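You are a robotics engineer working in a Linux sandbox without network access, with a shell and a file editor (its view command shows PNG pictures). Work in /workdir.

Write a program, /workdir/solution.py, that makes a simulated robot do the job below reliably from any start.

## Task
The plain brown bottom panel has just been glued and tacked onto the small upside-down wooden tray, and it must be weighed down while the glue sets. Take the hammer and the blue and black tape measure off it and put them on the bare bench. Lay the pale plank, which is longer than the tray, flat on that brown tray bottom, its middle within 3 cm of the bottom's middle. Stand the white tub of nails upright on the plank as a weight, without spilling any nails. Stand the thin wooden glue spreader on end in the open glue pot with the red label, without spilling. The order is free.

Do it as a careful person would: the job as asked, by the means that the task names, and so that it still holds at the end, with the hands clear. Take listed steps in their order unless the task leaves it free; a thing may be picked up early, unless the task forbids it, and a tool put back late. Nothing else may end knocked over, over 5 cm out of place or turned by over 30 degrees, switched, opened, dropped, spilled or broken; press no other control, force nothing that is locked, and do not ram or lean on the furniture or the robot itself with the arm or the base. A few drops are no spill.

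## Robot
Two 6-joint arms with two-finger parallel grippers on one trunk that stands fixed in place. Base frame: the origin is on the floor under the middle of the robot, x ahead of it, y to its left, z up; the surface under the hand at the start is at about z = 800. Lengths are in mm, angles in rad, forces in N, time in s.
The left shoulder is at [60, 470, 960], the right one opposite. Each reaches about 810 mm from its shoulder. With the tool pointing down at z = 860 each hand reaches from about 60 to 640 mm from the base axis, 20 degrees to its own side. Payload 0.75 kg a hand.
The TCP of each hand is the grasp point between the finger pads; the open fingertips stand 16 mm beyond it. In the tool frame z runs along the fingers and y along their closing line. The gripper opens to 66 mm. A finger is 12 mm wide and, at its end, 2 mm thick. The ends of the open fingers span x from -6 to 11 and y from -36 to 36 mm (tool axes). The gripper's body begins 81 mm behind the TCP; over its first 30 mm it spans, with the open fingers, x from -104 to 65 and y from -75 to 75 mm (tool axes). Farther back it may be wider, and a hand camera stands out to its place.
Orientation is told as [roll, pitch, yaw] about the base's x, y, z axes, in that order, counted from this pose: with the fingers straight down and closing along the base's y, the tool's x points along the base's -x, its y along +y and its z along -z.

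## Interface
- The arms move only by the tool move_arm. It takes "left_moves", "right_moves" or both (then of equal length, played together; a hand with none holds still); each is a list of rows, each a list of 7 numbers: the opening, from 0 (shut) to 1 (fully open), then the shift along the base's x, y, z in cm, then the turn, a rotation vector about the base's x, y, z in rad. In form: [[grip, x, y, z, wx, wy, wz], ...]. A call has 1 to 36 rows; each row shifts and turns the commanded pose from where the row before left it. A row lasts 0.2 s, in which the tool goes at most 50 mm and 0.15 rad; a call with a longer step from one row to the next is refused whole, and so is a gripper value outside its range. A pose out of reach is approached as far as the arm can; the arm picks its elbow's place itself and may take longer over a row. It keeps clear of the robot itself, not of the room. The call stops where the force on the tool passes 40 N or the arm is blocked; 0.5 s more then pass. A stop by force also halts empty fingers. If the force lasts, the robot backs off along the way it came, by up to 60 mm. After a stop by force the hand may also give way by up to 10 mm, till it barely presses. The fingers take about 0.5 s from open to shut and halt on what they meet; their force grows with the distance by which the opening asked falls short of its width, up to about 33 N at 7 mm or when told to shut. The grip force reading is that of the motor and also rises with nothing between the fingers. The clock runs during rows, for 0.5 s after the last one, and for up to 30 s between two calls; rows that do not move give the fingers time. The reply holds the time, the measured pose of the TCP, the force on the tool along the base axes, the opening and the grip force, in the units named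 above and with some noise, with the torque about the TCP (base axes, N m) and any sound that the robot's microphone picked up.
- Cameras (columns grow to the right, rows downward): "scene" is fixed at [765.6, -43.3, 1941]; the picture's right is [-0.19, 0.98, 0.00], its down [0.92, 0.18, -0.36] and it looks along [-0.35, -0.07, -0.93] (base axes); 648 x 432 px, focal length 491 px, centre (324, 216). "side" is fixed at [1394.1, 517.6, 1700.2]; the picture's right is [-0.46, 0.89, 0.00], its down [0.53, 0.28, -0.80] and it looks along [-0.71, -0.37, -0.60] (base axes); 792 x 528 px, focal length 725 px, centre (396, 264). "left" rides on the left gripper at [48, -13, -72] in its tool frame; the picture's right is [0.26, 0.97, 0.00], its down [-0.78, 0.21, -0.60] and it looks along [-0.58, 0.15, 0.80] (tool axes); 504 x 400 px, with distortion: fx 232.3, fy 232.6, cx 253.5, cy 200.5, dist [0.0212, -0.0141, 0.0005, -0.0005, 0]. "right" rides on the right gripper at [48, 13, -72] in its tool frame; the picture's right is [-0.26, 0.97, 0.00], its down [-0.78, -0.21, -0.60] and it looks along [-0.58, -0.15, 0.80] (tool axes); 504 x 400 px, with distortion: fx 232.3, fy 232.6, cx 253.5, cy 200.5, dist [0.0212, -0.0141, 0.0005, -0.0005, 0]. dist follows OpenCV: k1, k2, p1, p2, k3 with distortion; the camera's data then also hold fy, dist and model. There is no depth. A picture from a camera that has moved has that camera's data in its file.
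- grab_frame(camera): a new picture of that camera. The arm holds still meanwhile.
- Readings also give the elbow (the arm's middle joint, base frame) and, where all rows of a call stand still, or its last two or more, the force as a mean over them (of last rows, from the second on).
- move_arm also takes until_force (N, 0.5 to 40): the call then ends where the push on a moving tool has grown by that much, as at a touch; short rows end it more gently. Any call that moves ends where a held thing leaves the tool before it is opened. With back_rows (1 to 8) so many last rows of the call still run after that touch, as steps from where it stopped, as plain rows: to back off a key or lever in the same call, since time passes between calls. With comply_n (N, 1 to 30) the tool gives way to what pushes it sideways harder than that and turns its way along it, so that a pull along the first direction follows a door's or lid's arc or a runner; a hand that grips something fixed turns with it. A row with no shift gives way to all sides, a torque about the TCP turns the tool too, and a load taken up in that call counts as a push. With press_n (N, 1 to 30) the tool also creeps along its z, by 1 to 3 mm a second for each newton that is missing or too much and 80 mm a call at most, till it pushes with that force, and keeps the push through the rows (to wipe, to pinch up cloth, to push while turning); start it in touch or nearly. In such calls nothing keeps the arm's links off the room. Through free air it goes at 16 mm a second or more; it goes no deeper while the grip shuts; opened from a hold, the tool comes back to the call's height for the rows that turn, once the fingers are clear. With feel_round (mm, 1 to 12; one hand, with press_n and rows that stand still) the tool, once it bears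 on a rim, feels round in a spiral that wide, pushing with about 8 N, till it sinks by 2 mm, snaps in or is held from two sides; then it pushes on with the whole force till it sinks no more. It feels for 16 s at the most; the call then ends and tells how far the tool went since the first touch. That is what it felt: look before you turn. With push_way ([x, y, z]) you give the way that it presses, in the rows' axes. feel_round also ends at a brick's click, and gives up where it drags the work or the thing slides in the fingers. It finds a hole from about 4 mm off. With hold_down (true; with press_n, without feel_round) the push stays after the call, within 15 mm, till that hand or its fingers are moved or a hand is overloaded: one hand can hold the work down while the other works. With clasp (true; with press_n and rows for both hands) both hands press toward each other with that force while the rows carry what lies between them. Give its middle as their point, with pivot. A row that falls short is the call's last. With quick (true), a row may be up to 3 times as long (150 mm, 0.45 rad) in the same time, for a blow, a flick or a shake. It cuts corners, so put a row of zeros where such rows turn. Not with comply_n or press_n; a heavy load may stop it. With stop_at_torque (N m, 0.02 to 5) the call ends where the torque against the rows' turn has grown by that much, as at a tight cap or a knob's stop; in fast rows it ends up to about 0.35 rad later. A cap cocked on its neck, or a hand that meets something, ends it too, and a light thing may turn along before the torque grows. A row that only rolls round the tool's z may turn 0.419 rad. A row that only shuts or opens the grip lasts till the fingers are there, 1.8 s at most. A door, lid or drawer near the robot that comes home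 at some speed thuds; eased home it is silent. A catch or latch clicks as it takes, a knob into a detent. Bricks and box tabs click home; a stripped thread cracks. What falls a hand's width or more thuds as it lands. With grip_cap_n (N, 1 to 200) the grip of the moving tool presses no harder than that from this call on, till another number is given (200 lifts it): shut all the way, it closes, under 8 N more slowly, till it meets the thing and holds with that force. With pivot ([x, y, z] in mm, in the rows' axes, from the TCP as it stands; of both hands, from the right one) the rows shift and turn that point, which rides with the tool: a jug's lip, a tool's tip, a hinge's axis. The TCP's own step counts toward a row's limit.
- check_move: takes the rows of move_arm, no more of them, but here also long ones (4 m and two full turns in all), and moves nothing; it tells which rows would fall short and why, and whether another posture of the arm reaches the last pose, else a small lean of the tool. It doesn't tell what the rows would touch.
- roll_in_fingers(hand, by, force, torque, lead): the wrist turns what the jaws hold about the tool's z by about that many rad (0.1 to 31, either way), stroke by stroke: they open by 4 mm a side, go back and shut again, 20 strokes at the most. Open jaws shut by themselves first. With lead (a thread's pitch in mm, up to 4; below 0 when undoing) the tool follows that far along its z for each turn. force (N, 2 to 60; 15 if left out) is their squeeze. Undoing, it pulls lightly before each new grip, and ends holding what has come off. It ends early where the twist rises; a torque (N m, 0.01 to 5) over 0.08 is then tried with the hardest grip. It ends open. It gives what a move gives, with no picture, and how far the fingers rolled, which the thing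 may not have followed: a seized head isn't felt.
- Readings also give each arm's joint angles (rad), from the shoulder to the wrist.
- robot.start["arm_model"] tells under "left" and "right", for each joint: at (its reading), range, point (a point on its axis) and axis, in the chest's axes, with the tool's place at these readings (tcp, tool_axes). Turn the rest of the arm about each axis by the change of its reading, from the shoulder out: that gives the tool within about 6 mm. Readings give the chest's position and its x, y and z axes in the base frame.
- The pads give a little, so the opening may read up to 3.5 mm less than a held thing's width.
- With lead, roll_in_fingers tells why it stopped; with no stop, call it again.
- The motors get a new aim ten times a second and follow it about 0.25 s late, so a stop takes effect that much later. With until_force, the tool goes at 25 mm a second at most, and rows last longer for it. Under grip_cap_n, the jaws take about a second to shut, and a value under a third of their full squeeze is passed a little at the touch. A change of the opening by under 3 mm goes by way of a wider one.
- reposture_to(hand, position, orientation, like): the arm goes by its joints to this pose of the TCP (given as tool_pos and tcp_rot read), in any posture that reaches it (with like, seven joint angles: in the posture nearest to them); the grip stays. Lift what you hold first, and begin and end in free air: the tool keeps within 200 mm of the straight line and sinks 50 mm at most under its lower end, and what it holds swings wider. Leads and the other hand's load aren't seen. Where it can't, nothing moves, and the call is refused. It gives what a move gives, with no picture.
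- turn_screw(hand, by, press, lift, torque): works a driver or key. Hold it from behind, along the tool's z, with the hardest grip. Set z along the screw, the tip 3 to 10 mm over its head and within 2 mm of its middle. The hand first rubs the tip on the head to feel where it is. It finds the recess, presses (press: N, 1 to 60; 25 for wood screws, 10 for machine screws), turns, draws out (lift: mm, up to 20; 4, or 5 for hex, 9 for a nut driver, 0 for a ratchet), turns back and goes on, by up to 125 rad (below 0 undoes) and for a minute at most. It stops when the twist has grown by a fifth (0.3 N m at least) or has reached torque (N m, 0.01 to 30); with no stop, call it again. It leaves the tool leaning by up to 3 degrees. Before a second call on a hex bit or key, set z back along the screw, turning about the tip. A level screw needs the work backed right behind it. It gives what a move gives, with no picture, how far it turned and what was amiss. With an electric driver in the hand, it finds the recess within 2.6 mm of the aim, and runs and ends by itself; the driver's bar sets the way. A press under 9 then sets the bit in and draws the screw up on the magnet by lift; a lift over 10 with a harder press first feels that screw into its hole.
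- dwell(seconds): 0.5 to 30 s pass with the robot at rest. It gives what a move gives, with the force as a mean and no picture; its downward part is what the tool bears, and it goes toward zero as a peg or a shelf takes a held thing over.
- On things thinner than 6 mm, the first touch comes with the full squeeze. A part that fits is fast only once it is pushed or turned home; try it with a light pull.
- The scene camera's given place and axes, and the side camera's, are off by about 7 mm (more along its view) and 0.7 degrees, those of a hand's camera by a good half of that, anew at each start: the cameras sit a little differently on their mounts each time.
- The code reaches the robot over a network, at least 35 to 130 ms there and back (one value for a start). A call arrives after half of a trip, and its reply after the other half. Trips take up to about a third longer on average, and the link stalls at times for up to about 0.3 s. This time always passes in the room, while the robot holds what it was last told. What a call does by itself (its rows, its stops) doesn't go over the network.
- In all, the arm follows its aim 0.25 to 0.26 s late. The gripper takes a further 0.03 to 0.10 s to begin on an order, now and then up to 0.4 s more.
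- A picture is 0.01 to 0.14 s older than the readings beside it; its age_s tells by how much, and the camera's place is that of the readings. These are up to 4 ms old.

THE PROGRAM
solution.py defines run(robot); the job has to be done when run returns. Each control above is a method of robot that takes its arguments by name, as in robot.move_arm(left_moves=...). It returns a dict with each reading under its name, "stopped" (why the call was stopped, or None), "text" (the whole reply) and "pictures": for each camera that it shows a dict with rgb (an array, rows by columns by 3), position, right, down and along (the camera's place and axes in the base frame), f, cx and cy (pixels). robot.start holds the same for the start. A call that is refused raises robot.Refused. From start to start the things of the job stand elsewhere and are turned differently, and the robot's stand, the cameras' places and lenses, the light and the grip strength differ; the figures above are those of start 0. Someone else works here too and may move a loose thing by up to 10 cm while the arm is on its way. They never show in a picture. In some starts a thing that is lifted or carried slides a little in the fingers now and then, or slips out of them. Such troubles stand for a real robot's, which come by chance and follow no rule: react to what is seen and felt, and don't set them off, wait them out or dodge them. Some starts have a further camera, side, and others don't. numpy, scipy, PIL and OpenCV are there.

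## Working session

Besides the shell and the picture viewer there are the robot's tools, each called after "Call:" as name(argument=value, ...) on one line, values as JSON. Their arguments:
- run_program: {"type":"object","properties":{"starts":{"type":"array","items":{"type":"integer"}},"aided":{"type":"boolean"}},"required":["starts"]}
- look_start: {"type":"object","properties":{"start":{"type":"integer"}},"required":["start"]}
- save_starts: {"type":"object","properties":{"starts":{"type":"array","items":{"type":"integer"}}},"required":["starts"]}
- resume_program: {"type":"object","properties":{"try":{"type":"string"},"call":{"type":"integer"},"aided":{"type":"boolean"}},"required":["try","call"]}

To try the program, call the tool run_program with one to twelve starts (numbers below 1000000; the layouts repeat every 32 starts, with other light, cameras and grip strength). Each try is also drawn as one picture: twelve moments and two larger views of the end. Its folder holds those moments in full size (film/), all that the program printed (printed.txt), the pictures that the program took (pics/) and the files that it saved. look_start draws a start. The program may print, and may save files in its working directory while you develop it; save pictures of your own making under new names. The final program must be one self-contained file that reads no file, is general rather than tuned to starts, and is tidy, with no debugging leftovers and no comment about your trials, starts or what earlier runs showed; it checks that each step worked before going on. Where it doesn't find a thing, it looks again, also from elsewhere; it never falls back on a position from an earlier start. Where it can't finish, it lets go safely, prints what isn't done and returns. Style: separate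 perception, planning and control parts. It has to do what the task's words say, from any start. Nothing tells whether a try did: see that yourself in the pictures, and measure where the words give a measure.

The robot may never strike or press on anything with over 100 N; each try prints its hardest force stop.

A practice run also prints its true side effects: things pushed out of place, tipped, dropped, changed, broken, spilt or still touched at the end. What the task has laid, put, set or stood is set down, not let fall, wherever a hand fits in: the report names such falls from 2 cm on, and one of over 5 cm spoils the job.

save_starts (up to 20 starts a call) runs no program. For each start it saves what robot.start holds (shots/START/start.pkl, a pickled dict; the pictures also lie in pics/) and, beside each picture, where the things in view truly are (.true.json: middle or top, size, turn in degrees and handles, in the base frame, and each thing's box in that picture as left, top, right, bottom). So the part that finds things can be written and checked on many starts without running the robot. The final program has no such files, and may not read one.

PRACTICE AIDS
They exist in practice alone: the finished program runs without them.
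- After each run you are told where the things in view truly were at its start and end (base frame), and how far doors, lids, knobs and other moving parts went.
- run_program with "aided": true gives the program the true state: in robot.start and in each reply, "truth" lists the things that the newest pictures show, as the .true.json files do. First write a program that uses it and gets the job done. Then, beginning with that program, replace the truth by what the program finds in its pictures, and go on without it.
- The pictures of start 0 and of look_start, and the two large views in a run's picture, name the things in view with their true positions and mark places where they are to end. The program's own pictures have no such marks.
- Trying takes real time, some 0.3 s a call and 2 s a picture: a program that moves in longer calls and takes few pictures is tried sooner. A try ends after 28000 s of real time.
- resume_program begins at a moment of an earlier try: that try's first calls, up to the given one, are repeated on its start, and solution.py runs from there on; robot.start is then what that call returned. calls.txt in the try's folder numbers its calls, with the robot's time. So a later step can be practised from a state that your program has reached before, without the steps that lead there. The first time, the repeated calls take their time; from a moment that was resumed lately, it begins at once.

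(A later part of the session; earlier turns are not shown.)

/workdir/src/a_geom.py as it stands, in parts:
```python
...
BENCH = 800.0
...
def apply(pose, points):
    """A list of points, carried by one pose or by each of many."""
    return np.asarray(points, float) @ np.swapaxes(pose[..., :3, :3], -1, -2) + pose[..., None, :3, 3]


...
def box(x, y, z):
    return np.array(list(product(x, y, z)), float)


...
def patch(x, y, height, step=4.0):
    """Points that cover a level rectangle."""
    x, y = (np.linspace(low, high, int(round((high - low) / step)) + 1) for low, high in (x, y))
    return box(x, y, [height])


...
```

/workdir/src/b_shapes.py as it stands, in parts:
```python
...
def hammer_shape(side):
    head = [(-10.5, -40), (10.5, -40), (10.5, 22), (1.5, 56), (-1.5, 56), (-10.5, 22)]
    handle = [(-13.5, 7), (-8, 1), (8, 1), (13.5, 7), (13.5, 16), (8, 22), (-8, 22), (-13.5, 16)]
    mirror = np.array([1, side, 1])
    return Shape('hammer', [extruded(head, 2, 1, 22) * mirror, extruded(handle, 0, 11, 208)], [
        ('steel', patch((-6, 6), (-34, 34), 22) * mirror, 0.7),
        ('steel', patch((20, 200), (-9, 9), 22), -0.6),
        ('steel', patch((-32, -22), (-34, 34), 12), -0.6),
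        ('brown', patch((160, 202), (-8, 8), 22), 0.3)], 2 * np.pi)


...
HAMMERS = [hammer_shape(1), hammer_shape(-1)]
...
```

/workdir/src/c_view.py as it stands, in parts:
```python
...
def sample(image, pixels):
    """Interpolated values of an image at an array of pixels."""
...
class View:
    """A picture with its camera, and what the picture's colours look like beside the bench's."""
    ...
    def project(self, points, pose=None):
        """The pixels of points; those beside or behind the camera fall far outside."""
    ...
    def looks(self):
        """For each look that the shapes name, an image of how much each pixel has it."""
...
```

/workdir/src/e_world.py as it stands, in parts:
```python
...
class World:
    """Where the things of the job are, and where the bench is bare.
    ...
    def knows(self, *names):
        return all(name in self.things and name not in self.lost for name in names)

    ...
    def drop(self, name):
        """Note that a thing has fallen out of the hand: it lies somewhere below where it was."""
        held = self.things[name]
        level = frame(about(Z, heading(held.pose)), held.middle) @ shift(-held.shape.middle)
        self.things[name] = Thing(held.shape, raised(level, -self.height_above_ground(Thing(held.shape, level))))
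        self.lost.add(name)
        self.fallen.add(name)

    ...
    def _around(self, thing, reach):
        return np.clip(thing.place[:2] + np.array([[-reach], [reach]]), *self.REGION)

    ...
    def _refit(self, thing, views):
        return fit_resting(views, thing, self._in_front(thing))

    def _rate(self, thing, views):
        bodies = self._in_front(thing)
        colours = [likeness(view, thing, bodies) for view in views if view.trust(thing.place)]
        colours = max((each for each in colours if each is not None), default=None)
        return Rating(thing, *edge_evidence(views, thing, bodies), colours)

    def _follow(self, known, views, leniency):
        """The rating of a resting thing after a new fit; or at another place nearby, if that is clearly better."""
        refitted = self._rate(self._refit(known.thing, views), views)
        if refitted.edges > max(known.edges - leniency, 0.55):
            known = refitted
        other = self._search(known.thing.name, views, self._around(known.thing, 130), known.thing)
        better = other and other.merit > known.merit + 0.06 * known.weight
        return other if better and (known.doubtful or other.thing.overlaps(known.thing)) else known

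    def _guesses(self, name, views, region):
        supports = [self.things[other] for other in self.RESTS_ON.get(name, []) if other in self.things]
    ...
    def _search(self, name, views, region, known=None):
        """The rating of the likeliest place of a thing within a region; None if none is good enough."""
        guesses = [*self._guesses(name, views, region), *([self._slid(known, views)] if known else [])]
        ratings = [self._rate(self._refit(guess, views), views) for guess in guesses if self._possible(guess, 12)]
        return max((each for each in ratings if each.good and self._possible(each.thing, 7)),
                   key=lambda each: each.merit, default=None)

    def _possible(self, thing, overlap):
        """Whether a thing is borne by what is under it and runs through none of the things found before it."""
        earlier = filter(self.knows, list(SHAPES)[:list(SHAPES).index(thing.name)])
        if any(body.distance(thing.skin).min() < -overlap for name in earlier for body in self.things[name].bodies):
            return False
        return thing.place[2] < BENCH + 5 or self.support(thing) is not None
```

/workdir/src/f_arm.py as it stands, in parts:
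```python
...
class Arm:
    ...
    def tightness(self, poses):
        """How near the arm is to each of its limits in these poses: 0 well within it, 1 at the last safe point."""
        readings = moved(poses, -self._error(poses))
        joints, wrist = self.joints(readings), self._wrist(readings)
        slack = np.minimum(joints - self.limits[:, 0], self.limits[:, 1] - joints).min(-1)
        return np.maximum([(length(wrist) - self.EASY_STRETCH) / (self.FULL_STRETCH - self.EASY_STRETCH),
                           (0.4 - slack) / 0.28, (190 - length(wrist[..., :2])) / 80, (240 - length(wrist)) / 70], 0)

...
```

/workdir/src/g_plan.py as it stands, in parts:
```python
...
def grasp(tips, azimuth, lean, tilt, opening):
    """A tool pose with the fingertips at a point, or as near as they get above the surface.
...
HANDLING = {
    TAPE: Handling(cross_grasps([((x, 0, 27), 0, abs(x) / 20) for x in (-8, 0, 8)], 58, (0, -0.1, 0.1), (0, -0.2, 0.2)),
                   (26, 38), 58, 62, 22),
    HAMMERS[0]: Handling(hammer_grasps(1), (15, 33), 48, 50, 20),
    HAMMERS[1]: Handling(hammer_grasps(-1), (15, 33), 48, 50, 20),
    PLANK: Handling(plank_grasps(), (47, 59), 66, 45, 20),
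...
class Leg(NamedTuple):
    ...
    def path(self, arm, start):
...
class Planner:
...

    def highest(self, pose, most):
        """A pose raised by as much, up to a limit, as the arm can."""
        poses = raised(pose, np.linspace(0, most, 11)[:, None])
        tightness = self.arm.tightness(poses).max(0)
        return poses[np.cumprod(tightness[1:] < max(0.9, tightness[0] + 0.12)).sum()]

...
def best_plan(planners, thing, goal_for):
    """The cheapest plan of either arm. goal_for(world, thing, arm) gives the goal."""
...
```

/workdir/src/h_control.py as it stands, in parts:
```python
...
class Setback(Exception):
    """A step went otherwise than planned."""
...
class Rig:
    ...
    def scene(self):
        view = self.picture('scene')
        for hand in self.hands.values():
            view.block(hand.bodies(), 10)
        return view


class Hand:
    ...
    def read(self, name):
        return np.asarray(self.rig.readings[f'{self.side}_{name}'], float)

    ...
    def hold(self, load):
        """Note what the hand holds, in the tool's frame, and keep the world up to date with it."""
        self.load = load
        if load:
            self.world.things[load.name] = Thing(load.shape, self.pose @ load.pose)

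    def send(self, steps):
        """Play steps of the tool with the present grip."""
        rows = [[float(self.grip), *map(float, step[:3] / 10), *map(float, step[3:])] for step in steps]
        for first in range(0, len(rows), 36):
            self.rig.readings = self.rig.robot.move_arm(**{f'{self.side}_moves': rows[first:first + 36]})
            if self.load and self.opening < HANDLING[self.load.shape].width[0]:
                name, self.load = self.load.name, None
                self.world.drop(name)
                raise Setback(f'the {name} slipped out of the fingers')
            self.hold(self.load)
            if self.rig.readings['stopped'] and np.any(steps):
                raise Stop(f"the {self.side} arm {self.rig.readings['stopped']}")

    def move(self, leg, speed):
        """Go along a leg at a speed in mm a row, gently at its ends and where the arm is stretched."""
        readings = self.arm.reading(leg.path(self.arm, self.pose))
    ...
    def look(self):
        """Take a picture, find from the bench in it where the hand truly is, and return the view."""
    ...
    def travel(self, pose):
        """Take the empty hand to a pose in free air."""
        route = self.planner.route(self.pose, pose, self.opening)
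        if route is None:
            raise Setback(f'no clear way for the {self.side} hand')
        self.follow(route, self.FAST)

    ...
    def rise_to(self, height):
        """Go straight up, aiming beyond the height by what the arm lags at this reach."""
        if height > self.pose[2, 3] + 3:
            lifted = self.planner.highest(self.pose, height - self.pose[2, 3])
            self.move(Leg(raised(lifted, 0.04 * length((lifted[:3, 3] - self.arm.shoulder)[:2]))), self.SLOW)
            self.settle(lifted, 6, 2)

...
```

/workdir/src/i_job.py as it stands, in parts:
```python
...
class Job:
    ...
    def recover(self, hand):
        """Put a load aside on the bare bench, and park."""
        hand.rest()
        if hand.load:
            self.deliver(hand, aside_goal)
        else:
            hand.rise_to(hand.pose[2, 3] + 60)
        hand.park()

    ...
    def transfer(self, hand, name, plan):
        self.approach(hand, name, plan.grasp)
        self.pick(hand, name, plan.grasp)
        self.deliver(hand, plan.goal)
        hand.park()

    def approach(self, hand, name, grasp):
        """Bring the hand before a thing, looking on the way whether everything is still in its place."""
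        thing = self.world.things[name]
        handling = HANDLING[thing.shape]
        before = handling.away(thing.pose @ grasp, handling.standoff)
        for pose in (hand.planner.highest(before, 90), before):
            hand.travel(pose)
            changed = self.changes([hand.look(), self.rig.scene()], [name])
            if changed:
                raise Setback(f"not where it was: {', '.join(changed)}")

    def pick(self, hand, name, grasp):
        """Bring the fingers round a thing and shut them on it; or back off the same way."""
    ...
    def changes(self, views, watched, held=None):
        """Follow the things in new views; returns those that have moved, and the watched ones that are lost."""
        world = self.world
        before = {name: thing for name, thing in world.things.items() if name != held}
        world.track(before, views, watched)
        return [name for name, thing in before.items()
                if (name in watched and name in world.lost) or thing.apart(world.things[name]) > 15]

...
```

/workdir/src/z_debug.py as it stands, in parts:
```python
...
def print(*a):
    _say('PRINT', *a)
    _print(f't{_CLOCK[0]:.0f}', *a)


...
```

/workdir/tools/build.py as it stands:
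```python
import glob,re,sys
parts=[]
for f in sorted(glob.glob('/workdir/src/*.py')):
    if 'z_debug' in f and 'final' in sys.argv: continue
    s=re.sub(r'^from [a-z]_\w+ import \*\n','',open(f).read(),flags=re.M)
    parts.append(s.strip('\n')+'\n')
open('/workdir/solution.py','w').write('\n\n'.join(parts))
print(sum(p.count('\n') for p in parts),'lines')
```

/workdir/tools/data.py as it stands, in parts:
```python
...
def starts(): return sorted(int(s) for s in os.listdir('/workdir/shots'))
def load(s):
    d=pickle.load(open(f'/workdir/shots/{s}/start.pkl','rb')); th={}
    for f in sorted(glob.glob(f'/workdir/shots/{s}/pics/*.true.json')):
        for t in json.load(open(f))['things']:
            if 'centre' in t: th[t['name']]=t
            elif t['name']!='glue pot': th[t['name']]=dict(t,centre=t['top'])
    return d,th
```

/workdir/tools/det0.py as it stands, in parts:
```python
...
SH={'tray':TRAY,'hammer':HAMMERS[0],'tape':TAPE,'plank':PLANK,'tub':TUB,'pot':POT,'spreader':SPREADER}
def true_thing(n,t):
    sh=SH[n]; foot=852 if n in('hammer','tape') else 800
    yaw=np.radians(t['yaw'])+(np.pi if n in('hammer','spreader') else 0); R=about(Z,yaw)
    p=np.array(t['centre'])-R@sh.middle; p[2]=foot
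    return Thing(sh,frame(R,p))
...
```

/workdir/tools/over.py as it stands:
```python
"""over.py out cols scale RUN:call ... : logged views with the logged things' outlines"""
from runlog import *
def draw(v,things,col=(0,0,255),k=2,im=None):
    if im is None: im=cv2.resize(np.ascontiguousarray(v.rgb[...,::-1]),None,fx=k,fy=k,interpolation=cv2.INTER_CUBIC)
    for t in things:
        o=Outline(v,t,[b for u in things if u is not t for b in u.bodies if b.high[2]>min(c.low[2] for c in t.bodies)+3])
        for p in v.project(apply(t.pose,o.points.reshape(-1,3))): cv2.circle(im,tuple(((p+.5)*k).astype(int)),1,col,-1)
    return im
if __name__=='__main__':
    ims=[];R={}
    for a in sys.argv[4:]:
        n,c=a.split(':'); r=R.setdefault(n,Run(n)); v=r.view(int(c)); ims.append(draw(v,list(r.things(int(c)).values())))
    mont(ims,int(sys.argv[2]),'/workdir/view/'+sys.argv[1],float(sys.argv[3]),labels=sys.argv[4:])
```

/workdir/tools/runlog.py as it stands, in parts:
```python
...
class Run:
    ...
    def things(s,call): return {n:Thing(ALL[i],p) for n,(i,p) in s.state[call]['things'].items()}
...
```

```bash
cd /workdir && cp -r src src_020 && python3 - <<'EOF'
import re
def sub(f, a, b):
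    s=open(f).read(); assert s.count(a)==1,(f,a,s.count(a)); open(f,'w').write(s.replace(a,b))

# 1 approach replans
sub('src/i_job.py', '''        self.approach(hand, name, plan.grasp)
        self.pick(hand, name, plan.grasp)
''','''        self.pick(hand, name, self.approach(hand, name, plan))
''')
sub('src/i_job.py', '''    def approach(self, hand, name, grasp):
        """Bring the hand before a thing, looking on the way whether everything is still in its place."""
        thing = self.world.things[name]
        handling = HANDLING[thing.shape]
        before = handling.away(thing.pose @ grasp, handling.standoff)
        for pose in (hand.planner.highest(before, 90), before):
            hand.travel(pose)
            changed = self.changes([hand.look(), self.rig.scene()], [name])
            if changed:
                raise Setback(f"not where it was: {', '.join(changed)}")
''','''    def approach(self, hand, name, plan):
        """Bring the hand before a thing, planning anew if anything has moved meanwhile. Returns the grasp."""
        world, cost = self.world, plan.cost
        for _ in range(4):
            changed = self.go_before(hand, name, plan.grasp)
            if not changed:
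                return plan.grasp
            print('Not where it was:', ', '.join(changed))
            plan = world.knows(name) and best_plan([hand.planner], world.things[name], plan.goal)
            if not plan or plan.cost > cost + 1.5:
                break
        raise Setback(f'the way to the {name} has to be planned anew')

    def go_before(self, hand, name, grasp):
        """Go to above a grasp and then to just before it; stop where anything is seen to have moved, and return that."""
        thing = self.world.things[name]
        handling = HANDLING[thing.shape]
        before = handling.away(thing.pose @ grasp, handling.standoff)
        for pose in (hand.planner.highest(before, 90, 0.5), before):
            hand.travel(pose)
            changed = self.changes([hand.look(), self.rig.scene()], [name])
            if changed:
                break
        return changed
''')
# 5
sub('src/g_plan.py','''    def highest(self, pose, most):
        """A pose raised by as much, up to a limit, as the arm can."""''','''    def highest(self, pose, most, tightest=0.9):
        """A pose raised by as much, up to a limit, as the arm can."""''')
sub('src/g_plan.py','max(0.9, tightness[0] + 0.12)','max(tightest, tightness[0] + 0.12)')
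sub('src/i_job.py','hand.rise_to(hand.pose[2, 3] + 60)','hand.rise_to(min(hand.pose[2, 3] + 60, BENCH + 150))')
# 2
sub('src/e_world.py','''        better = other and other.merit > known.merit + 0.06 * known.weight
''','''        better = other and other.merit > known.merit + 0.06 * known.weight
        if better and known.colours is None:
            better = other.edges > known.edges + 0.15
''')
# 4
sub('src/h_control.py','''            if self.load and self.opening < HANDLING[self.load.shape].width[0]:
                name, self.load = self.load.name, None
                self.world.drop(name)
                raise Setback(f'the {name} slipped out of the fingers')
            self.hold(self.load)
''','''            self.hold(self.load)
            if self.load and self.opening < HANDLING[self.load.shape].width[0]:
                name, self.load = self.load.name, None
                self.world.drop(name)
                raise Setback(f'the {name} slipped out of the fingers')
''')
EOF
cat > tools/ham0.py <<'EOF'
"""true vs mirrored hammer ratings over the saved starts"""
from runlog import *
import b_shapes
def one(s):
    d,th=load(s); v=View(d['pictures']['scene'])
    dark=cv2.morphologyEx((v.rgb.max(2)<100).astype(np.uint8),cv2.MORPH_OPEN,np.ones((5,5)))
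    n_,lab,st,_=cv2.connectedComponentsWithStats(dark); arm=(st[lab,4]>2500)&(lab>0); arm=cv2.dilate(arm.astype(np.uint8),np.ones((9,9))).astype(np.float32)
    T={SH[n].name:true_thing(n,th[NAMES[n]]) for n in SH if NAMES[n] in th}; w=World()
    if 'hammer' not in T or 'tray' not in T: return None
    tt=T['hammer']; occ=sample(arm,v.project(apply(tt.pose,tt.shape.skin))).mean()
    if occ>0.03: return None
    for n in ('tray','tape measure'):
        if n in T:
            w.things[n]=T[n]; r=w._search(n,[v],w._around(T[n],60))
            if r: w.things[n]=r.thing
    R=[w._rate(w._refit(g,[v]),[v]) for g in w._guesses('hammer',[v],w._around(tt,80)) if w._possible(g,12)]
    R=[r for r in R if r.colours is not None]
    best=[max((r for r in R if r.thing.shape is h),key=lambda r:r.merit,default=None) for h in HAMMERS]
    if None in best: return None
    return s,*[x for r in best for x in (r.edges,r.colours,r.merit,r.surplus)]
if __name__=='__main__':
    a=np.array([r for r in Pool(2).map(one,starts()) if r]); pc=lambda a:' '.join(f'{100*x:4.0f}' for x in np.percentile(a,[0,5,50,95,100]))
    print(len(a),'true edges',pc(a[:,1]),'col',pc(a[:,2]),'surplus',pc(a[:,4]))
    print('diff edges',pc(a[:,1]-a[:,5]),'col',pc(a[:,2]-a[:,6]),'merit',pc(a[:,3]-a[:,7]),'wrong',a[a[:,3]<a[:,7],0])
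EOF
export OMP_NUM_THREADS=1; cd tools; time python3 ham0.py
```

```text
92 true edges   62   74   84   94   96 col   55   66   91   98   99 surplus   11   31   45   59   61
diff edges   -5   -1    7   17   23 col   -4   -2    0    7   10 merit   -3   -1    6   16   20 wrong [  11.   12.   17.   39.   50.   58. 1035.]
real	1m9.151s
user	2m8.067s
sys	0m2.379s
```

```bash
cd /workdir && python3 - <<'EOF'
def sub(f, a, b):
    s=open(f).read(); assert s.count(a)==1,(f,a,s.count(a)); open(f,'w').write(s.replace(a,b))
sub('src/b_shapes.py',"""        ('steel', patch((-6, 6), (-34, 34), 22) * mirror, 0.7),
""","""        ('steel', patch((-6, 6), (-34, 26), 22) * mirror, 0.55),
        ('steel', patch((-2, 2), (30, 46), 22) * mirror, 0.2),
        ('steel', patch((-6, 6), (-56, -46), 22) * mirror, -0.25),
""")
EOF
export OMP_NUM_THREADS=1; cd tools; time python3 ham0.py
python3 - <<'EOF'
import sys; sys.path.insert(0,'/workdir/tools')
from runlog import *
from over import draw
ims=[]
for s in (11,12,17,39,50,58,1035,0):
    d,th=load(s); v=View(d['pictures']['scene']); tt=true_thing('hammer',th['hammer'])
    p=v.project(tt.place[None])[0].astype(int)
    a=v.rgb[p[1]-45:p[1]+45,p[0]-45:p[0]+45,::-1]; b=(v.looks['steel'][p[1]-45:p[1]+45,p[0]-45:p[0]+45,None]*np.ones(3)*255).astype(np.uint8)
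    ims.append(cv2.resize(np.vstack([a,b]),None,fx=2,fy=2,interpolation=cv2.INTER_CUBIC))
cv2.imwrite('/workdir/view/ham.png',np.hstack(ims))
EOF
```

```text
92 true edges   62   73   84   93   97 col   60   73   94  102  103 surplus   14   36   48   59   63
diff edges   -6   -1    9   22   28 col   -8   -4    5   14   21 merit   -2    2   10   20   25 wrong [ 7. 26.]
real	1m22.845s
user	2m35.524s
sys	0m2.135s
```

View /workdir/view/ham.png

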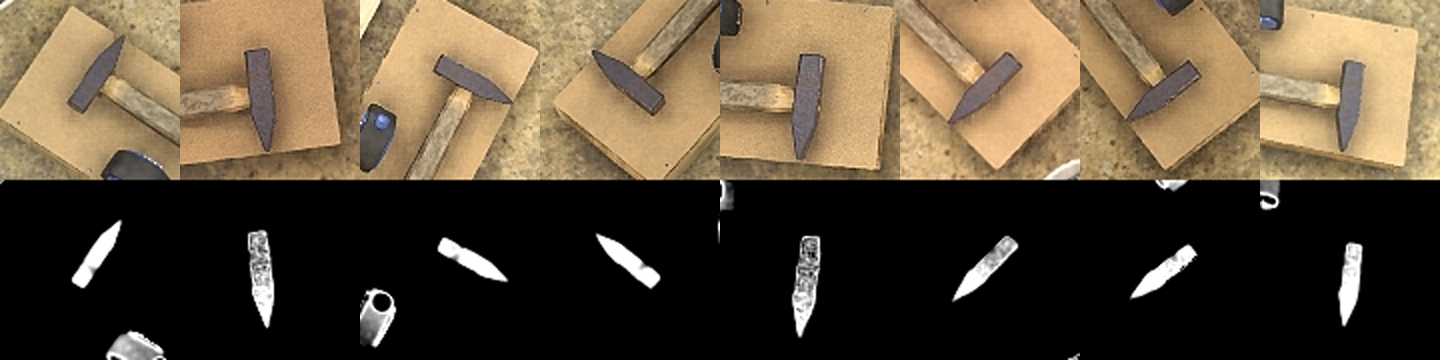

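```bash
cd /workdir && python3 - <<'EOF'
def sub(f, a, b):
    s=open(f).read(); assert s.count(a)==1,(f,a,s.count(a)); open(f,'w').write(s.replace(a,b))
sub('src/b_shapes.py',"""        ('steel', patch((-6, 6), (-34, 26), 22) * mirror, 0.55),
        ('steel', patch((-2, 2), (30, 46), 22) * mirror, 0.2),
        ('steel', patch((-6, 6), (-56, -46), 22) * mirror, -0.25),
""","""        ('steel', patch((-6, 6), (-26, 34), 22) * mirror, 0.51),
        ('steel', box((-7, 7), (-36, -33, -30), [22]) * mirror, 0.24),
        ('steel', box((-8, 8), (46, 49, 52), [22]) * mirror, -0.3),
""")
EOF
export OMP_NUM_THREADS=1; cd tools; time python3 ham0.py
```

```text
92 true edges   60   75   84   94   95 col   54   67   90  101  103 surplus   10   33   46   60   63
diff edges   -2    0    7   17   22 col   -9   -2    6   18   22 merit   -1    2   10   18   22 wrong [57.]
real	1m9.204s
user	2m13.244s
sys	0m1.898s
```

```bash
cd /workdir && python3 tools/build.py && python3 -c "import ast;ast.parse(open('solution.py').read())"
```

```text
1950 lines
```

Call:
run_program(starts=[95,124,129,130,131,132,133,134,135,136,137,138], aided=true)

```text
start 95: the program ran to its end; ended at 640 s after 356 calls; force stops 0; side effects: none; picture: runs/021_start95/film.png
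truly, at the start (base frame, mm): tape measure middle [391.0, 0.0, 885.0], turned 90.0 degrees; concrete bench top [930.0, 110.0, 800.0], turned 90.0 degrees; hammer middle [466.0, 12.0, 863.0], turned 90.0 degrees; plank middle [310.0, -15.0, 810.0], turned 90.0 degrees; tray bottom middle [441.0, 60.0, 849.0], turned 90.0 degrees; nail tub middle [425.0, 288.0, 827.0], turned -12.0 degrees; glue spreader middle [433.0, 452.0, 805.0], turned -142.0 degrees; glue pot top [276.0, 359.0, 804.0], turned -124.0 degrees; glue pot middle [276.0, 359.0, 858.0], turned -124.0 degrees; tray frame middle [441.0, 60.0, 823.0], turned 90.0 degrees; glue pot lid middle [650.0, 500.0, 805.0], turned 90.0 degrees
truly, at the end (base frame, mm): tape measure middle [399.0, -237.0, 833.0], turned 91.0 degrees; hammer middle [618.0, 177.0, 811.0], turned 119.0 degrees; plank middle [440.0, 58.0, 862.0], turned 90.0 degrees; tray bottom middle [441.0, 60.0, 849.0], turned 90.0 degrees; nail tub middle [441.0, 59.0, 899.0], turned -25.0 degrees; glue spreader middle [281.0, 342.0, 897.0], turned -69.0 degrees; glue pot top [276.0, 359.0, 804.0], turned -124.0 degrees; short slat middle [300.0, -900.0, 806.0], turned 86.0 degrees; timber block middle [350.0, 850.0, 822.0], turned 95.0 degrees; short slat middle [370.0, -905.0, 806.0], turned 93.0 degrees
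truly, parts that move: pincers handle turns from 0 (shut) to 32 (open) degrees: 25 at the start, 25 to 25 on the way, 25 at the end
t432 Setback: the glue spreader slipped out of the fingers
t500 Setback: not where it was: glue spreader
t542 Setback: the glue spreader slipped out of the fingers
t640 cpu 190 calls 357

start 124: the program ran to its end; ended at 581 s after 307 calls; force stops 0; side effects: none; picture: runs/021_start124/film.png
truly, at the start (base frame, mm): tape measure middle [510.0, -193.0, 885.0], turned 90.0 degrees; concrete bench top [980.0, 60.0, 800.0], turned 90.0 degrees; hammer middle [585.0, -181.0, 863.0], turned 90.0 degrees; plank middle [365.0, -271.0, 810.0], turned 90.0 degrees; tray bottom middle [560.0, -133.0, 849.0], turned 90.0 degrees; nail tub middle [590.0, 152.0, 827.0], turned 129.0 degrees; glue spreader middle [365.0, 373.0, 805.0], turned -150.0 degrees; glue pot top [362.0, 91.0, 804.0], turned -72.0 degrees; glue pot middle [362.0, 91.0, 858.0], turned -72.0 degrees; tray frame middle [560.0, -133.0, 823.0], turned 90.0 degrees
truly, at the end (base frame, mm): tape measure middle [474.0, -343.0, 833.0], turned 90.0 degrees; hammer middle [628.0, -437.0, 811.0], turned 112.0 degrees; plank middle [563.0, -132.0, 862.0], turned 90.0 degrees; tray bottom middle [560.0, -133.0, 849.0], turned 90.0 degrees; nail tub middle [559.0, -130.0, 899.0], turned 90.0 degrees; glue spreader middle [370.0, 75.0, 897.0], turned -53.0 degrees; glue pot top [362.0, 91.0, 804.0], turned -72.0 degrees; sanding block middle [360.0, -570.0, 815.0], turned 98.0 degrees; short slat middle [350.0, -950.0, 806.0], turned 86.0 degrees
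t478 Setback: the glue spreader slipped out of the fingers
t581 cpu 160 calls 308

start 129: the program ran to its end; ended at 827 s after 393 calls; force stops 1, the hardest at 40 N; side effects: none; picture: runs/021_start129/film.png
truly, at the start (base frame, mm): tape measure middle [535.0, -100.0, 885.0], turned 90.0 degrees; concrete bench top [930.0, 10.0, 800.0], turned 90.0 degrees; hammer middle [610.0, -88.0, 863.0], turned 90.0 degrees; plank middle [319.0, -13.0, 810.0], turned 90.0 degrees; tray bottom middle [585.0, -40.0, 849.0], turned 90.0 degrees; nail tub middle [622.0, 215.0, 827.0], turned 72.0 degrees; glue spreader middle [420.0, 425.0, 805.0], turned 144.0 degrees; glue pot top [418.0, 250.0, 804.0], turned 18.0 degrees; sanding block middle [310.0, -620.0, 815.0], turned 98.0 degrees; tray frame middle [480.0, -685.0, 823.0], turned 94.0 degrees; glue pot middle [418.0, 250.0, 858.0], turned 18.0 degrees; long slat middle [445.0, -960.0, 806.0], turned 88.0 degrees; short slat middle [300.0, -1000.0, 806.0], turned 86.0 degrees; dry leaf middle [655.0, -622.0, 803.0], turned 33.0 degrees; short slat middle [370.0, -1005.0, 806.0], turned 93.0 degrees; long slat middle [520.0, -965.0, 806.0], turned 92.0 degrees
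truly, at the end (base frame, mm): tape measure middle [421.0, -221.0, 833.0], turned 105.0 degrees; concrete bench top [930.0, 10.0, 800.0], turned 90.0 degrees; hammer middle [442.0, -6.0, 811.0], turned -99.0 degrees; plank middle [584.0, -48.0, 862.0], turned 76.0 degrees; tray bottom middle [585.0, -38.0, 849.0], turned 90.0 degrees; nail tub middle [586.0, -40.0, 899.0], turned 7.0 degrees; glue spreader middle [401.0, 255.0, 897.0], turned 172.0 degrees; glue pot top [418.0, 250.0, 804.0], turned 18.0 degrees; sanding block middle [310.0, -620.0, 815.0], turned 98.0 degrees; timber block middle [350.0, 750.0, 822.0], turned 95.0 degrees; short slat middle [300.0, -1000.0, 806.0], turned 86.0 degrees
truly, parts that move: pincers handle turns from 0 (shut) to 32 (open) degrees: 25 at the start, 25 to 25 on the way, 25 at the end
t181 Setback: the right arm stopped in row 5 (right hand): the force on the tool passed its limit at 40 N (the readings are from after the stop); the commanded pose is now the measured one
t184 Setback: the hammer slipped out of the fingers
t302 Setback: the hammer slipped out of the fingers
t481 Setback: the plank slipped out of the fingers
t827 cpu 250 calls 394

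start 130: the program ran to its end; ended at 292 s after 150 calls; force stops 0; side effects: none; picture: runs/021_start130/film.png
truly, at the start (base frame, mm): tape measure middle [460.0, -205.0, 885.0], turned 90.0 degrees; concrete bench top [930.0, 10.0, 800.0], turned 90.0 degrees; hammer middle [535.0, -193.0, 863.0], turned 90.0 degrees; plank middle [267.0, -132.0, 810.0], turned 90.0 degrees; tray bottom middle [510.0, -145.0, 849.0], turned 90.0 degrees; nail tub middle [531.0, 139.0, 827.0], turned 142.0 degrees; glue spreader middle [407.0, 374.0, 805.0], turned 10.0 degrees; glue pot top [322.0, 202.0, 804.0], turned 63.0 degrees; sanding block middle [310.0, -620.0, 815.0], turned 98.0 degrees; glue pot middle [322.0, 202.0, 858.0], turned 63.0 degrees; tray frame middle [480.0, -685.0, 823.0], turned 94.0 degrees; short slat middle [300.0, -1000.0, 806.0], turned 86.0 degrees; long slat middle [445.0, -960.0, 806.0], turned 88.0 degrees; short slat middle [370.0, -1005.0, 806.0], turned 93.0 degrees; long slat middle [520.0, -965.0, 806.0], turned 92.0 degrees; tray frame middle [510.0, -145.0, 823.0], turned 90.0 degrees
truly, at the end (base frame, mm): tape measure middle [366.0, -225.0, 833.0], turned 91.0 degrees; concrete bench top [930.0, 10.0, 800.0], turned 90.0 degrees; hammer middle [407.0, -427.0, 811.0], turned 75.0 degrees; plank middle [267.0, -132.0, 810.0], turned 90.0 degrees; tray bottom middle [510.0, -145.0, 849.0], turned 90.0 degrees; nail tub middle [531.0, 139.0, 827.0], turned 142.0 degrees; glue spreader middle [332.0, 184.0, 905.0], turned -68.0 degrees; glue pot top [322.0, 202.0, 804.0], turned 63.0 degrees; timber block middle [350.0, 750.0, 822.0], turned 95.0 degrees; sanding block middle [310.0, -620.0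, 815.0], turned 98.0 degrees; short slat middle [300.0, -1000.0, 806.0], turned 86.0 degrees
t230 Not where it was: glue spreader
t292 Not done, or not seen to be done: the plank onto the middle of the tray
t292 Not done, or not seen to be done: the nail tub onto the plank
t292 cpu 137 calls 151

start 131: the program ran to its end; ended at 448 s after 236 calls; force stops 0; side effects: none; picture: runs/021_start131/film.png
truly, at the start (base frame, mm): tape measure middle [414.0, -32.0, 885.0], turned 96.0 degrees; concrete bench top [930.0, 60.0, 800.0], turned 90.0 degrees; hammer middle [499.0, -38.0, 863.0], turned 90.0 degrees; plank middle [264.0, 73.0, 810.0], turned 90.0 degrees; tray bottom middle [474.0, 10.0, 849.0], turned 90.0 degrees; nail tub middle [527.0, 264.0, 827.0], turned 78.0 degrees; glue spreader middle [423.0, 533.0, 805.0], turned -91.0 degrees; glue pot top [357.0, 253.0, 804.0], turned -34.0 degrees; glue pot middle [357.0, 253.0, 858.0], turned -34.0 degrees; nail middle [405.0, 103.0, 842.0], turned 90.0 degrees; tray frame middle [474.0, 10.0, 823.0], turned 90.0 degrees; twig middle [636.0, 311.0, 801.0], turned 29.0 degrees; glue pot lid middle [650.0, 450.0, 805.0], turned 90.0 degrees
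truly, at the end (base frame, mm): tape measure middle [454.0, -271.0, 833.0], turned 95.0 degrees; concrete bench top [930.0, 60.0, 800.0], turned 90.0 degrees; hammer middle [370.0, -294.0, 811.0], turned 95.0 degrees; plank middle [471.0, 10.0, 862.0], turned 97.0 degrees; tray bottom middle [474.0, 10.0, 849.0], turned 90.0 degrees; nail tub middle [472.0, 10.0, 899.0], turned 56.0 degrees; glue spreader middle [372.0, 238.0, 905.0], turned -45.0 degrees; glue pot top [357.0, 253.0, 804.0], turned -34.0 degrees; timber block middle [350.0, 800.0, 822.0], turned 95.0 degrees; short slat middle [300.0, -950.0, 806.0], turned 86.0 degrees; short slat middle [370.0, -955.0, 806.0], turned 93.0 degrees
t376 Setback: not where it was: glue spreader
t447 cpu 139 calls 237

start 132: the program ran to its end; ended at 418 s after 235 calls; force stops 0; side effects: none; picture: runs/021_start132/film.png
truly, at the start (base frame, mm): tape measure middle [460.0, -98.0, 885.0], turned 90.0 degrees; concrete bench top [930.0, 60.0, 800.0], turned 90.0 degrees; hammer middle [535.0, -86.0, 863.0], turned 90.0 degrees; plank middle [284.0, 3.0, 810.0], turned 90.0 degrees; tray bottom middle [510.0, -38.0, 849.0], turned 90.0 degrees; nail tub middle [500.0, 229.0, 827.0], turned 114.0 degrees; glue spreader middle [371.0, 393.0, 805.0], turned 178.0 degrees; glue pot top [344.0, 255.0, 804.0], turned 27.0 degrees; glue pot middle [344.0, 255.0, 858.0], turned 27.0 degrees; sanding block middle [310.0, -570.0, 815.0], turned 98.0 degrees; tray frame middle [480.0, -635.0, 823.0], turned 94.0 degrees; long slat middle [445.0, -910.0, 806.0], turned 88.0 degrees; short slat middle [370.0, -955.0, 806.0], turned 93.0 degrees; short slat middle [300.0, -950.0, 806.0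], turned 86.0 degrees; long slat middle [520.0, -915.0, 806.0], turned 92.0 degrees; dry leaf middle [655.0, -572.0, 803.0], turned 33.0 degrees
truly, at the end (base frame, mm): tape measure middle [507.0, -271.0, 833.0], turned 92.0 degrees; hammer middle [422.0, -313.0, 811.0], turned 98.0 degrees; plank middle [512.0, -39.0, 862.0], turned 90.0 degrees; tray bottom middle [510.0, -38.0, 849.0], turned 90.0 degrees; nail tub middle [514.0, -47.0, 899.0], turned 130.0 degrees; glue spreader middle [354.0, 242.0, 898.0], turned -58.0 degrees; timber block middle [350.0, 800.0, 822.0], turned 95.0 degrees; sanding block middle [310.0, -570.0, 815.0], turned 98.0 degrees; short slat middle [300.0, -950.0, 806.0], turned 86.0 degrees
t418 cpu 133 calls 236

start 133: the program ran to its end; ended at 432 s after 227 calls; force stops 0; side effects: none; picture: runs/021_start133/film.png
truly, at the start (base frame, mm): tape measure middle [460.0, -66.0, 885.0], turned 90.0 degrees; concrete bench top [930.0, 110.0, 800.0], turned 90.0 degrees; hammer middle [536.0, -54.0, 863.0], turned 90.0 degrees; plank middle [342.0, -161.0, 810.0], turned 90.0 degrees; tray bottom middle [510.0, -6.0, 849.0], turned 90.0 degrees; nail tub middle [552.0, 254.0, 827.0], turned -152.0 degrees; glue spreader middle [484.0, 439.0, 805.0], turned 43.0 degrees; glue pot top [319.0, 146.0, 804.0], turned -89.0 degrees; glue pot middle [319.0, 146.0, 858.0], turned -89.0 degrees; tray frame middle [480.0, -585.0, 823.0], turned 94.0 degrees; sanding block middle [310.0, -520.0, 815.0], turned 98.0 degrees; long slat middle [445.0, -860.0, 806.0], turned 88.0 degrees; short slat middle [300.0, -900.0, 806.0], turned 86.0 degrees; short slat middle [370.0, -905.0, 806.0], turned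 93.0 degrees; long slat middle [520.0, -865.0, 806.0], turned 92.0 degrees; tray frame middle [510.0, -6.0, 823.0], turned 90.0 degrees
truly, at the end (base frame, mm): tape measure middle [576.0, -215.0, 833.0], turned 45.0 degrees; concrete bench top [930.0, 110.0, 800.0], turned 90.0 degrees; hammer middle [372.0, 264.0, 811.0], turned 120.0 degrees; plank middle [511.0, -4.0, 862.0], turned 83.0 degrees; tray bottom middle [511.0, -7.0, 849.0], turned 90.0 degrees; nail tub middle [511.0, -10.0, 899.0], turned 169.0 degrees; glue spreader middle [324.0, 127.0, 905.0], turned -73.0 degrees; glue pot top [319.0, 146.0, 804.0], turned -89.0 degrees; timber block middle [350.0, 850.0, 822.0], turned 95.0 degrees; short slat middle [300.0, -900.0, 806.0], turned 86.0 degrees; short slat middle [370.0, -905.0, 806.0], turned 93.0 degrees; sanding block middle [310.0, -520.0, 815.0], turned 98.0 degrees; long slat middle [445.0, -860.0, 806.0], turned 88.0 degrees
t432 cpu 127 calls 228

start 134: the program ran to its end; ended at 538 s after 271 calls; force stops 0; side effects: none; picture: runs/021_start134/film.png
truly, at the start (base frame, mm): tape measure middle [511.0, -221.0, 885.0], turned 90.0 degrees; concrete bench top [980.0, 60.0, 800.0], turned 90.0 degrees; hammer middle [586.0, -209.0, 863.0], turned 90.0 degrees; plank middle [433.0, -201.0, 810.0], turned 90.0 degrees; tray bottom middle [560.0, -161.0, 849.0], turned 90.0 degrees; nail tub middle [611.0, 125.0, 827.0], turned 61.0 degrees; glue spreader middle [458.0, 330.0, 805.0], turned -46.0 degrees; glue pot top [455.0, 156.0, 804.0], turned 88.0 degrees; glue pot middle [455.0, 156.0, 858.0], turned 88.0 degrees; tray frame middle [560.0, -161.0, 823.0], turned 90.0 degrees
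truly, at the end (base frame, mm): tape measure middle [345.0, -245.0, 833.0], turned 91.0 degrees; hammer middle [477.0, -443.0, 811.0], turned 15.0 degrees; plank middle [560.0, -161.0, 862.0], turned 90.0 degrees; tray bottom middle [560.0, -161.0, 849.0], turned 90.0 degrees; nail tub middle [557.0, -162.0, 899.0], turned 5.0 degrees; glue spreader middle [446.0, 142.0, 898.0], turned -122.0 degrees; glue pot top [455.0, 156.0, 804.0], turned 88.0 degrees; timber block middle [400.0, 800.0, 822.0], turned 95.0 degrees; sanding block middle [360.0, -570.0, 815.0], turned 98.0 degrees; short slat middle [350.0, -950.0, 806.0], turned 86.0 degrees
truly, parts that move: pincers handle turns from 0 (shut) to 32 (open) degrees: 25 at the start, 25 to 25 on the way, 25 at the end
t538 cpu 170 calls 272

start 135: the program ran to its end; ended at 484 s after 264 calls; force stops 0; side effects: none; picture: runs/021_start135/film.png
truly, at the start (base frame, mm): tape measure middle [460.0, -176.0, 885.0], turned 90.0 degrees; concrete bench top [930.0, 60.0, 800.0], turned 90.0 degrees; hammer middle [535.0, -164.0, 863.0], turned 90.0 degrees; plank middle [292.0, -146.0, 810.0], turned 90.0 degrees; tray bottom middle [510.0, -116.0, 849.0], turned 90.0 degrees; nail tub middle [520.0, 147.0, 827.0], turned -39.0 degrees; glue spreader middle [361.0, 395.0, 805.0], turned 180.0 degrees; glue pot top [357.0, 206.0, 804.0], turned -75.0 degrees; glue pot middle [357.0, 206.0, 858.0], turned -75.0 degrees; sanding block middle [310.0, -570.0, 815.0], turned 98.0 degrees; tray frame middle [480.0, -635.0, 823.0], turned 94.0 degrees; short slat middle [300.0, -950.0, 806.0], turned 86.0 degrees; long slat middle [445.0, -910.0, 806.0], turned 88.0 degrees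; short slat middle [370.0, -955.0, 806.0], turned 93.0 degrees; long slat middle [520.0, -915.0, 806.0], turned 92.0 degrees; tray frame middle [510.0, -116.0, 823.0], turned 90.0 degrees
truly, at the end (base frame, mm): tape measure middle [497.0, -363.0, 833.0], turned 90.0 degrees; concrete bench top [930.0, 60.0, 800.0], turned 90.0 degrees; hammer middle [387.0, -372.0, 811.0], turned 76.0 degrees; plank middle [512.0, -117.0, 862.0], turned 90.0 degrees; tray bottom middle [510.0, -116.0, 849.0], turned 90.0 degrees; nail tub middle [516.0, -115.0, 899.0], turned -84.0 degrees; glue spreader middle [357.0, 224.0, 897.0], turned 91.0 degrees; glue pot top [357.0, 206.0, 804.0], turned -75.0 degrees; timber block middle [350.0, 800.0, 822.0], turned 95.0 degrees; short slat middle [300.0, -950.0, 806.0], turned 86.0 degrees; sanding block middle [310.0, -570.0, 815.0], turned 98.0 degrees; short slat middle [370.0, -955.0, 806.0], turned 93.0 degrees
t483 cpu 146 calls 265

start 136: the program ran to its end; ended at 555 s after 222 calls; force stops 0; side effects: tape was dropped, not set down; tape measure was let fall 8 cm into its place; picture: runs/021_start136/film.png
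truly, at the start (base frame, mm): tape measure middle [460.0, -157.0, 885.0], turned 90.0 degrees; concrete bench top [930.0, 10.0, 800.0], turned 90.0 degrees; hammer middle [535.0, -145.0, 863.0], turned 90.0 degrees; plank middle [259.0, -214.0, 810.0], turned 90.0 degrees; tray bottom middle [510.0, -97.0, 849.0], turned 90.0 degrees; nail tub middle [542.0, 174.0, 827.0], turned 71.0 degrees; glue spreader middle [390.0, 415.0, 805.0], turned 28.0 degrees; glue pot top [264.0, 205.0, 804.0], turned 153.0 degrees; glue pot middle [264.0, 205.0, 858.0], turned 153.0 degrees; tray frame middle [510.0, -97.0, 823.0], turned 90.0 degrees; twig middle [672.0, 204.0, 801.0], turned 29.0 degrees
truly, at the end (base frame, mm): tape measure middle [400.0, -227.0, 816.0], turned 107.0 degrees; hammer middle [474.0, -428.0, 811.0], turned 66.0 degrees; plank middle [259.0, -214.0, 810.0], turned 90.0 degrees; tray bottom middle [512.0, -97.0, 849.0], turned 91.0 degrees; nail tub middle [542.0, 174.0, 827.0], turned 71.0 degrees; glue spreader middle [278.0, 190.0, 906.0], turned -40.0 degrees; glue pot top [264.0, 205.0, 804.0], turned 153.0 degrees; sanding block middle [310.0, -620.0, 815.0], turned 98.0 degrees; timber block middle [350.0, 750.0, 822.0], turned 95.0 degrees; short slat middle [300.0, -1000.0, 806.0], turned 86.0 degrees; tray frame middle [480.0, -685.0, 823.0], turned 94.0 degrees; hand brush middle [430.0, 1020.0, 839.0], turned 176.0 degrees
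t118 Setback: the tape measure slipped out of the fingers
t555 Not done, or not seen to be done: the tape measure onto the bare bench
t555 Not done, or not seen to be done: the plank onto the middle of the tray
t555 Not done, or not seen to be done: the nail tub onto the plank
t555 cpu 163 calls 223

start 137: the program ran to its end; ended at 472 s after 266 calls; force stops 0; side effects: none; picture: runs/021_start137/film.png
truly, at the start (base frame, mm): tape measure middle [510.0, -153.0, 885.0], turned 90.0 degrees; concrete bench top [980.0, 60.0, 800.0], turned 90.0 degrees; hammer middle [585.0, -141.0, 863.0], turned 90.0 degrees; plank middle [371.0, -154.0, 810.0], turned 90.0 degrees; tray bottom middle [560.0, -93.0, 849.0], turned 90.0 degrees; nail tub middle [551.0, 174.0, 827.0], turned 75.0 degrees; glue spreader middle [407.0, 419.0, 805.0], turned 105.0 degrees; glue pot top [402.0, 223.0, 804.0], turned -159.0 degrees; glue pot middle [402.0, 223.0, 858.0], turned -159.0 degrees; tray frame middle [560.0, -93.0, 823.0], turned 90.0 degrees
truly, at the end (base frame, mm): tape measure middle [553.0, -404.0, 833.0], turned 91.0 degrees; concrete bench top [980.0, 60.0, 800.0], turned 90.0 degrees; hammer middle [455.0, -375.0, 811.0], turned 61.0 degrees; plank middle [562.0, -94.0, 862.0], turned 89.0 degrees; tray bottom middle [560.0, -93.0, 849.0], turned 90.0 degrees; nail tub middle [564.0, -97.0, 899.0], turned 14.0 degrees; glue spreader middle [418.0, 226.0, 898.0], turned 9.0 degrees; glue pot top [402.0, 223.0, 804.0], turned -159.0 degrees; timber block middle [400.0, 800.0, 822.0], turned 95.0 degrees; short slat middle [350.0, -950.0, 806.0], turned 86.0 degrees; sanding block middle [360.0, -570.0, 815.0], turned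 98.0 degrees
t472 cpu 149 calls 267

start 138: the program ran to its end; ended at 511 s after 275 calls; force stops 0; side effects: none; picture: runs/021_start138/film.png
truly, at the start (base frame, mm): tape measure middle [412.0, -100.0, 885.0], turned 90.0 degrees; concrete bench top [930.0, 10.0, 800.0], turned 90.0 degrees; hammer middle [487.0, -88.0, 863.0], turned 90.0 degrees; plank middle [271.0, -151.0, 810.0], turned 90.0 degrees; tray bottom middle [462.0, -40.0, 849.0], turned 90.0 degrees; nail tub middle [488.0, 174.0, 827.0], turned -11.0 degrees; glue spreader middle [365.0, 348.0, 805.0], turned -142.0 degrees; glue pot top [311.0, 205.0, 804.0], turned -142.0 degrees; tray frame middle [462.0, -40.0, 823.0], turned 90.0 degrees; glue pot middle [311.0, 205.0, 858.0], turned -142.0 degrees
truly, at the end (base frame, mm): tape measure middle [530.0, -306.0, 833.0], turned 90.0 degrees; concrete bench top [930.0, 10.0, 800.0], turned 90.0 degrees; hammer middle [414.0, -361.0, 811.0], turned 90.0 degrees; plank middle [461.0, -40.0, 862.0], turned -90.0 degrees; tray bottom middle [462.0, -40.0, 849.0], turned 90.0 degrees; nail tub middle [463.0, -40.0, 899.0], turned -40.0 degrees; glue spreader middle [313.0, 188.0, 898.0], turned -78.0 degrees; glue pot top [311.0, 205.0, 804.0], turned -142.0 degrees; timber block middle [350.0, 750.0, 822.0], turned 95.0 degrees; sanding block middle [310.0, -620.0, 815.0], turned 98.0 degrees; short slat middle [300.0, -1000.0, 806.0], turned 86.0 degrees
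t303 Not where it was: plank
t314 Not where it was: plank
t510 cpu 153 calls 276
```

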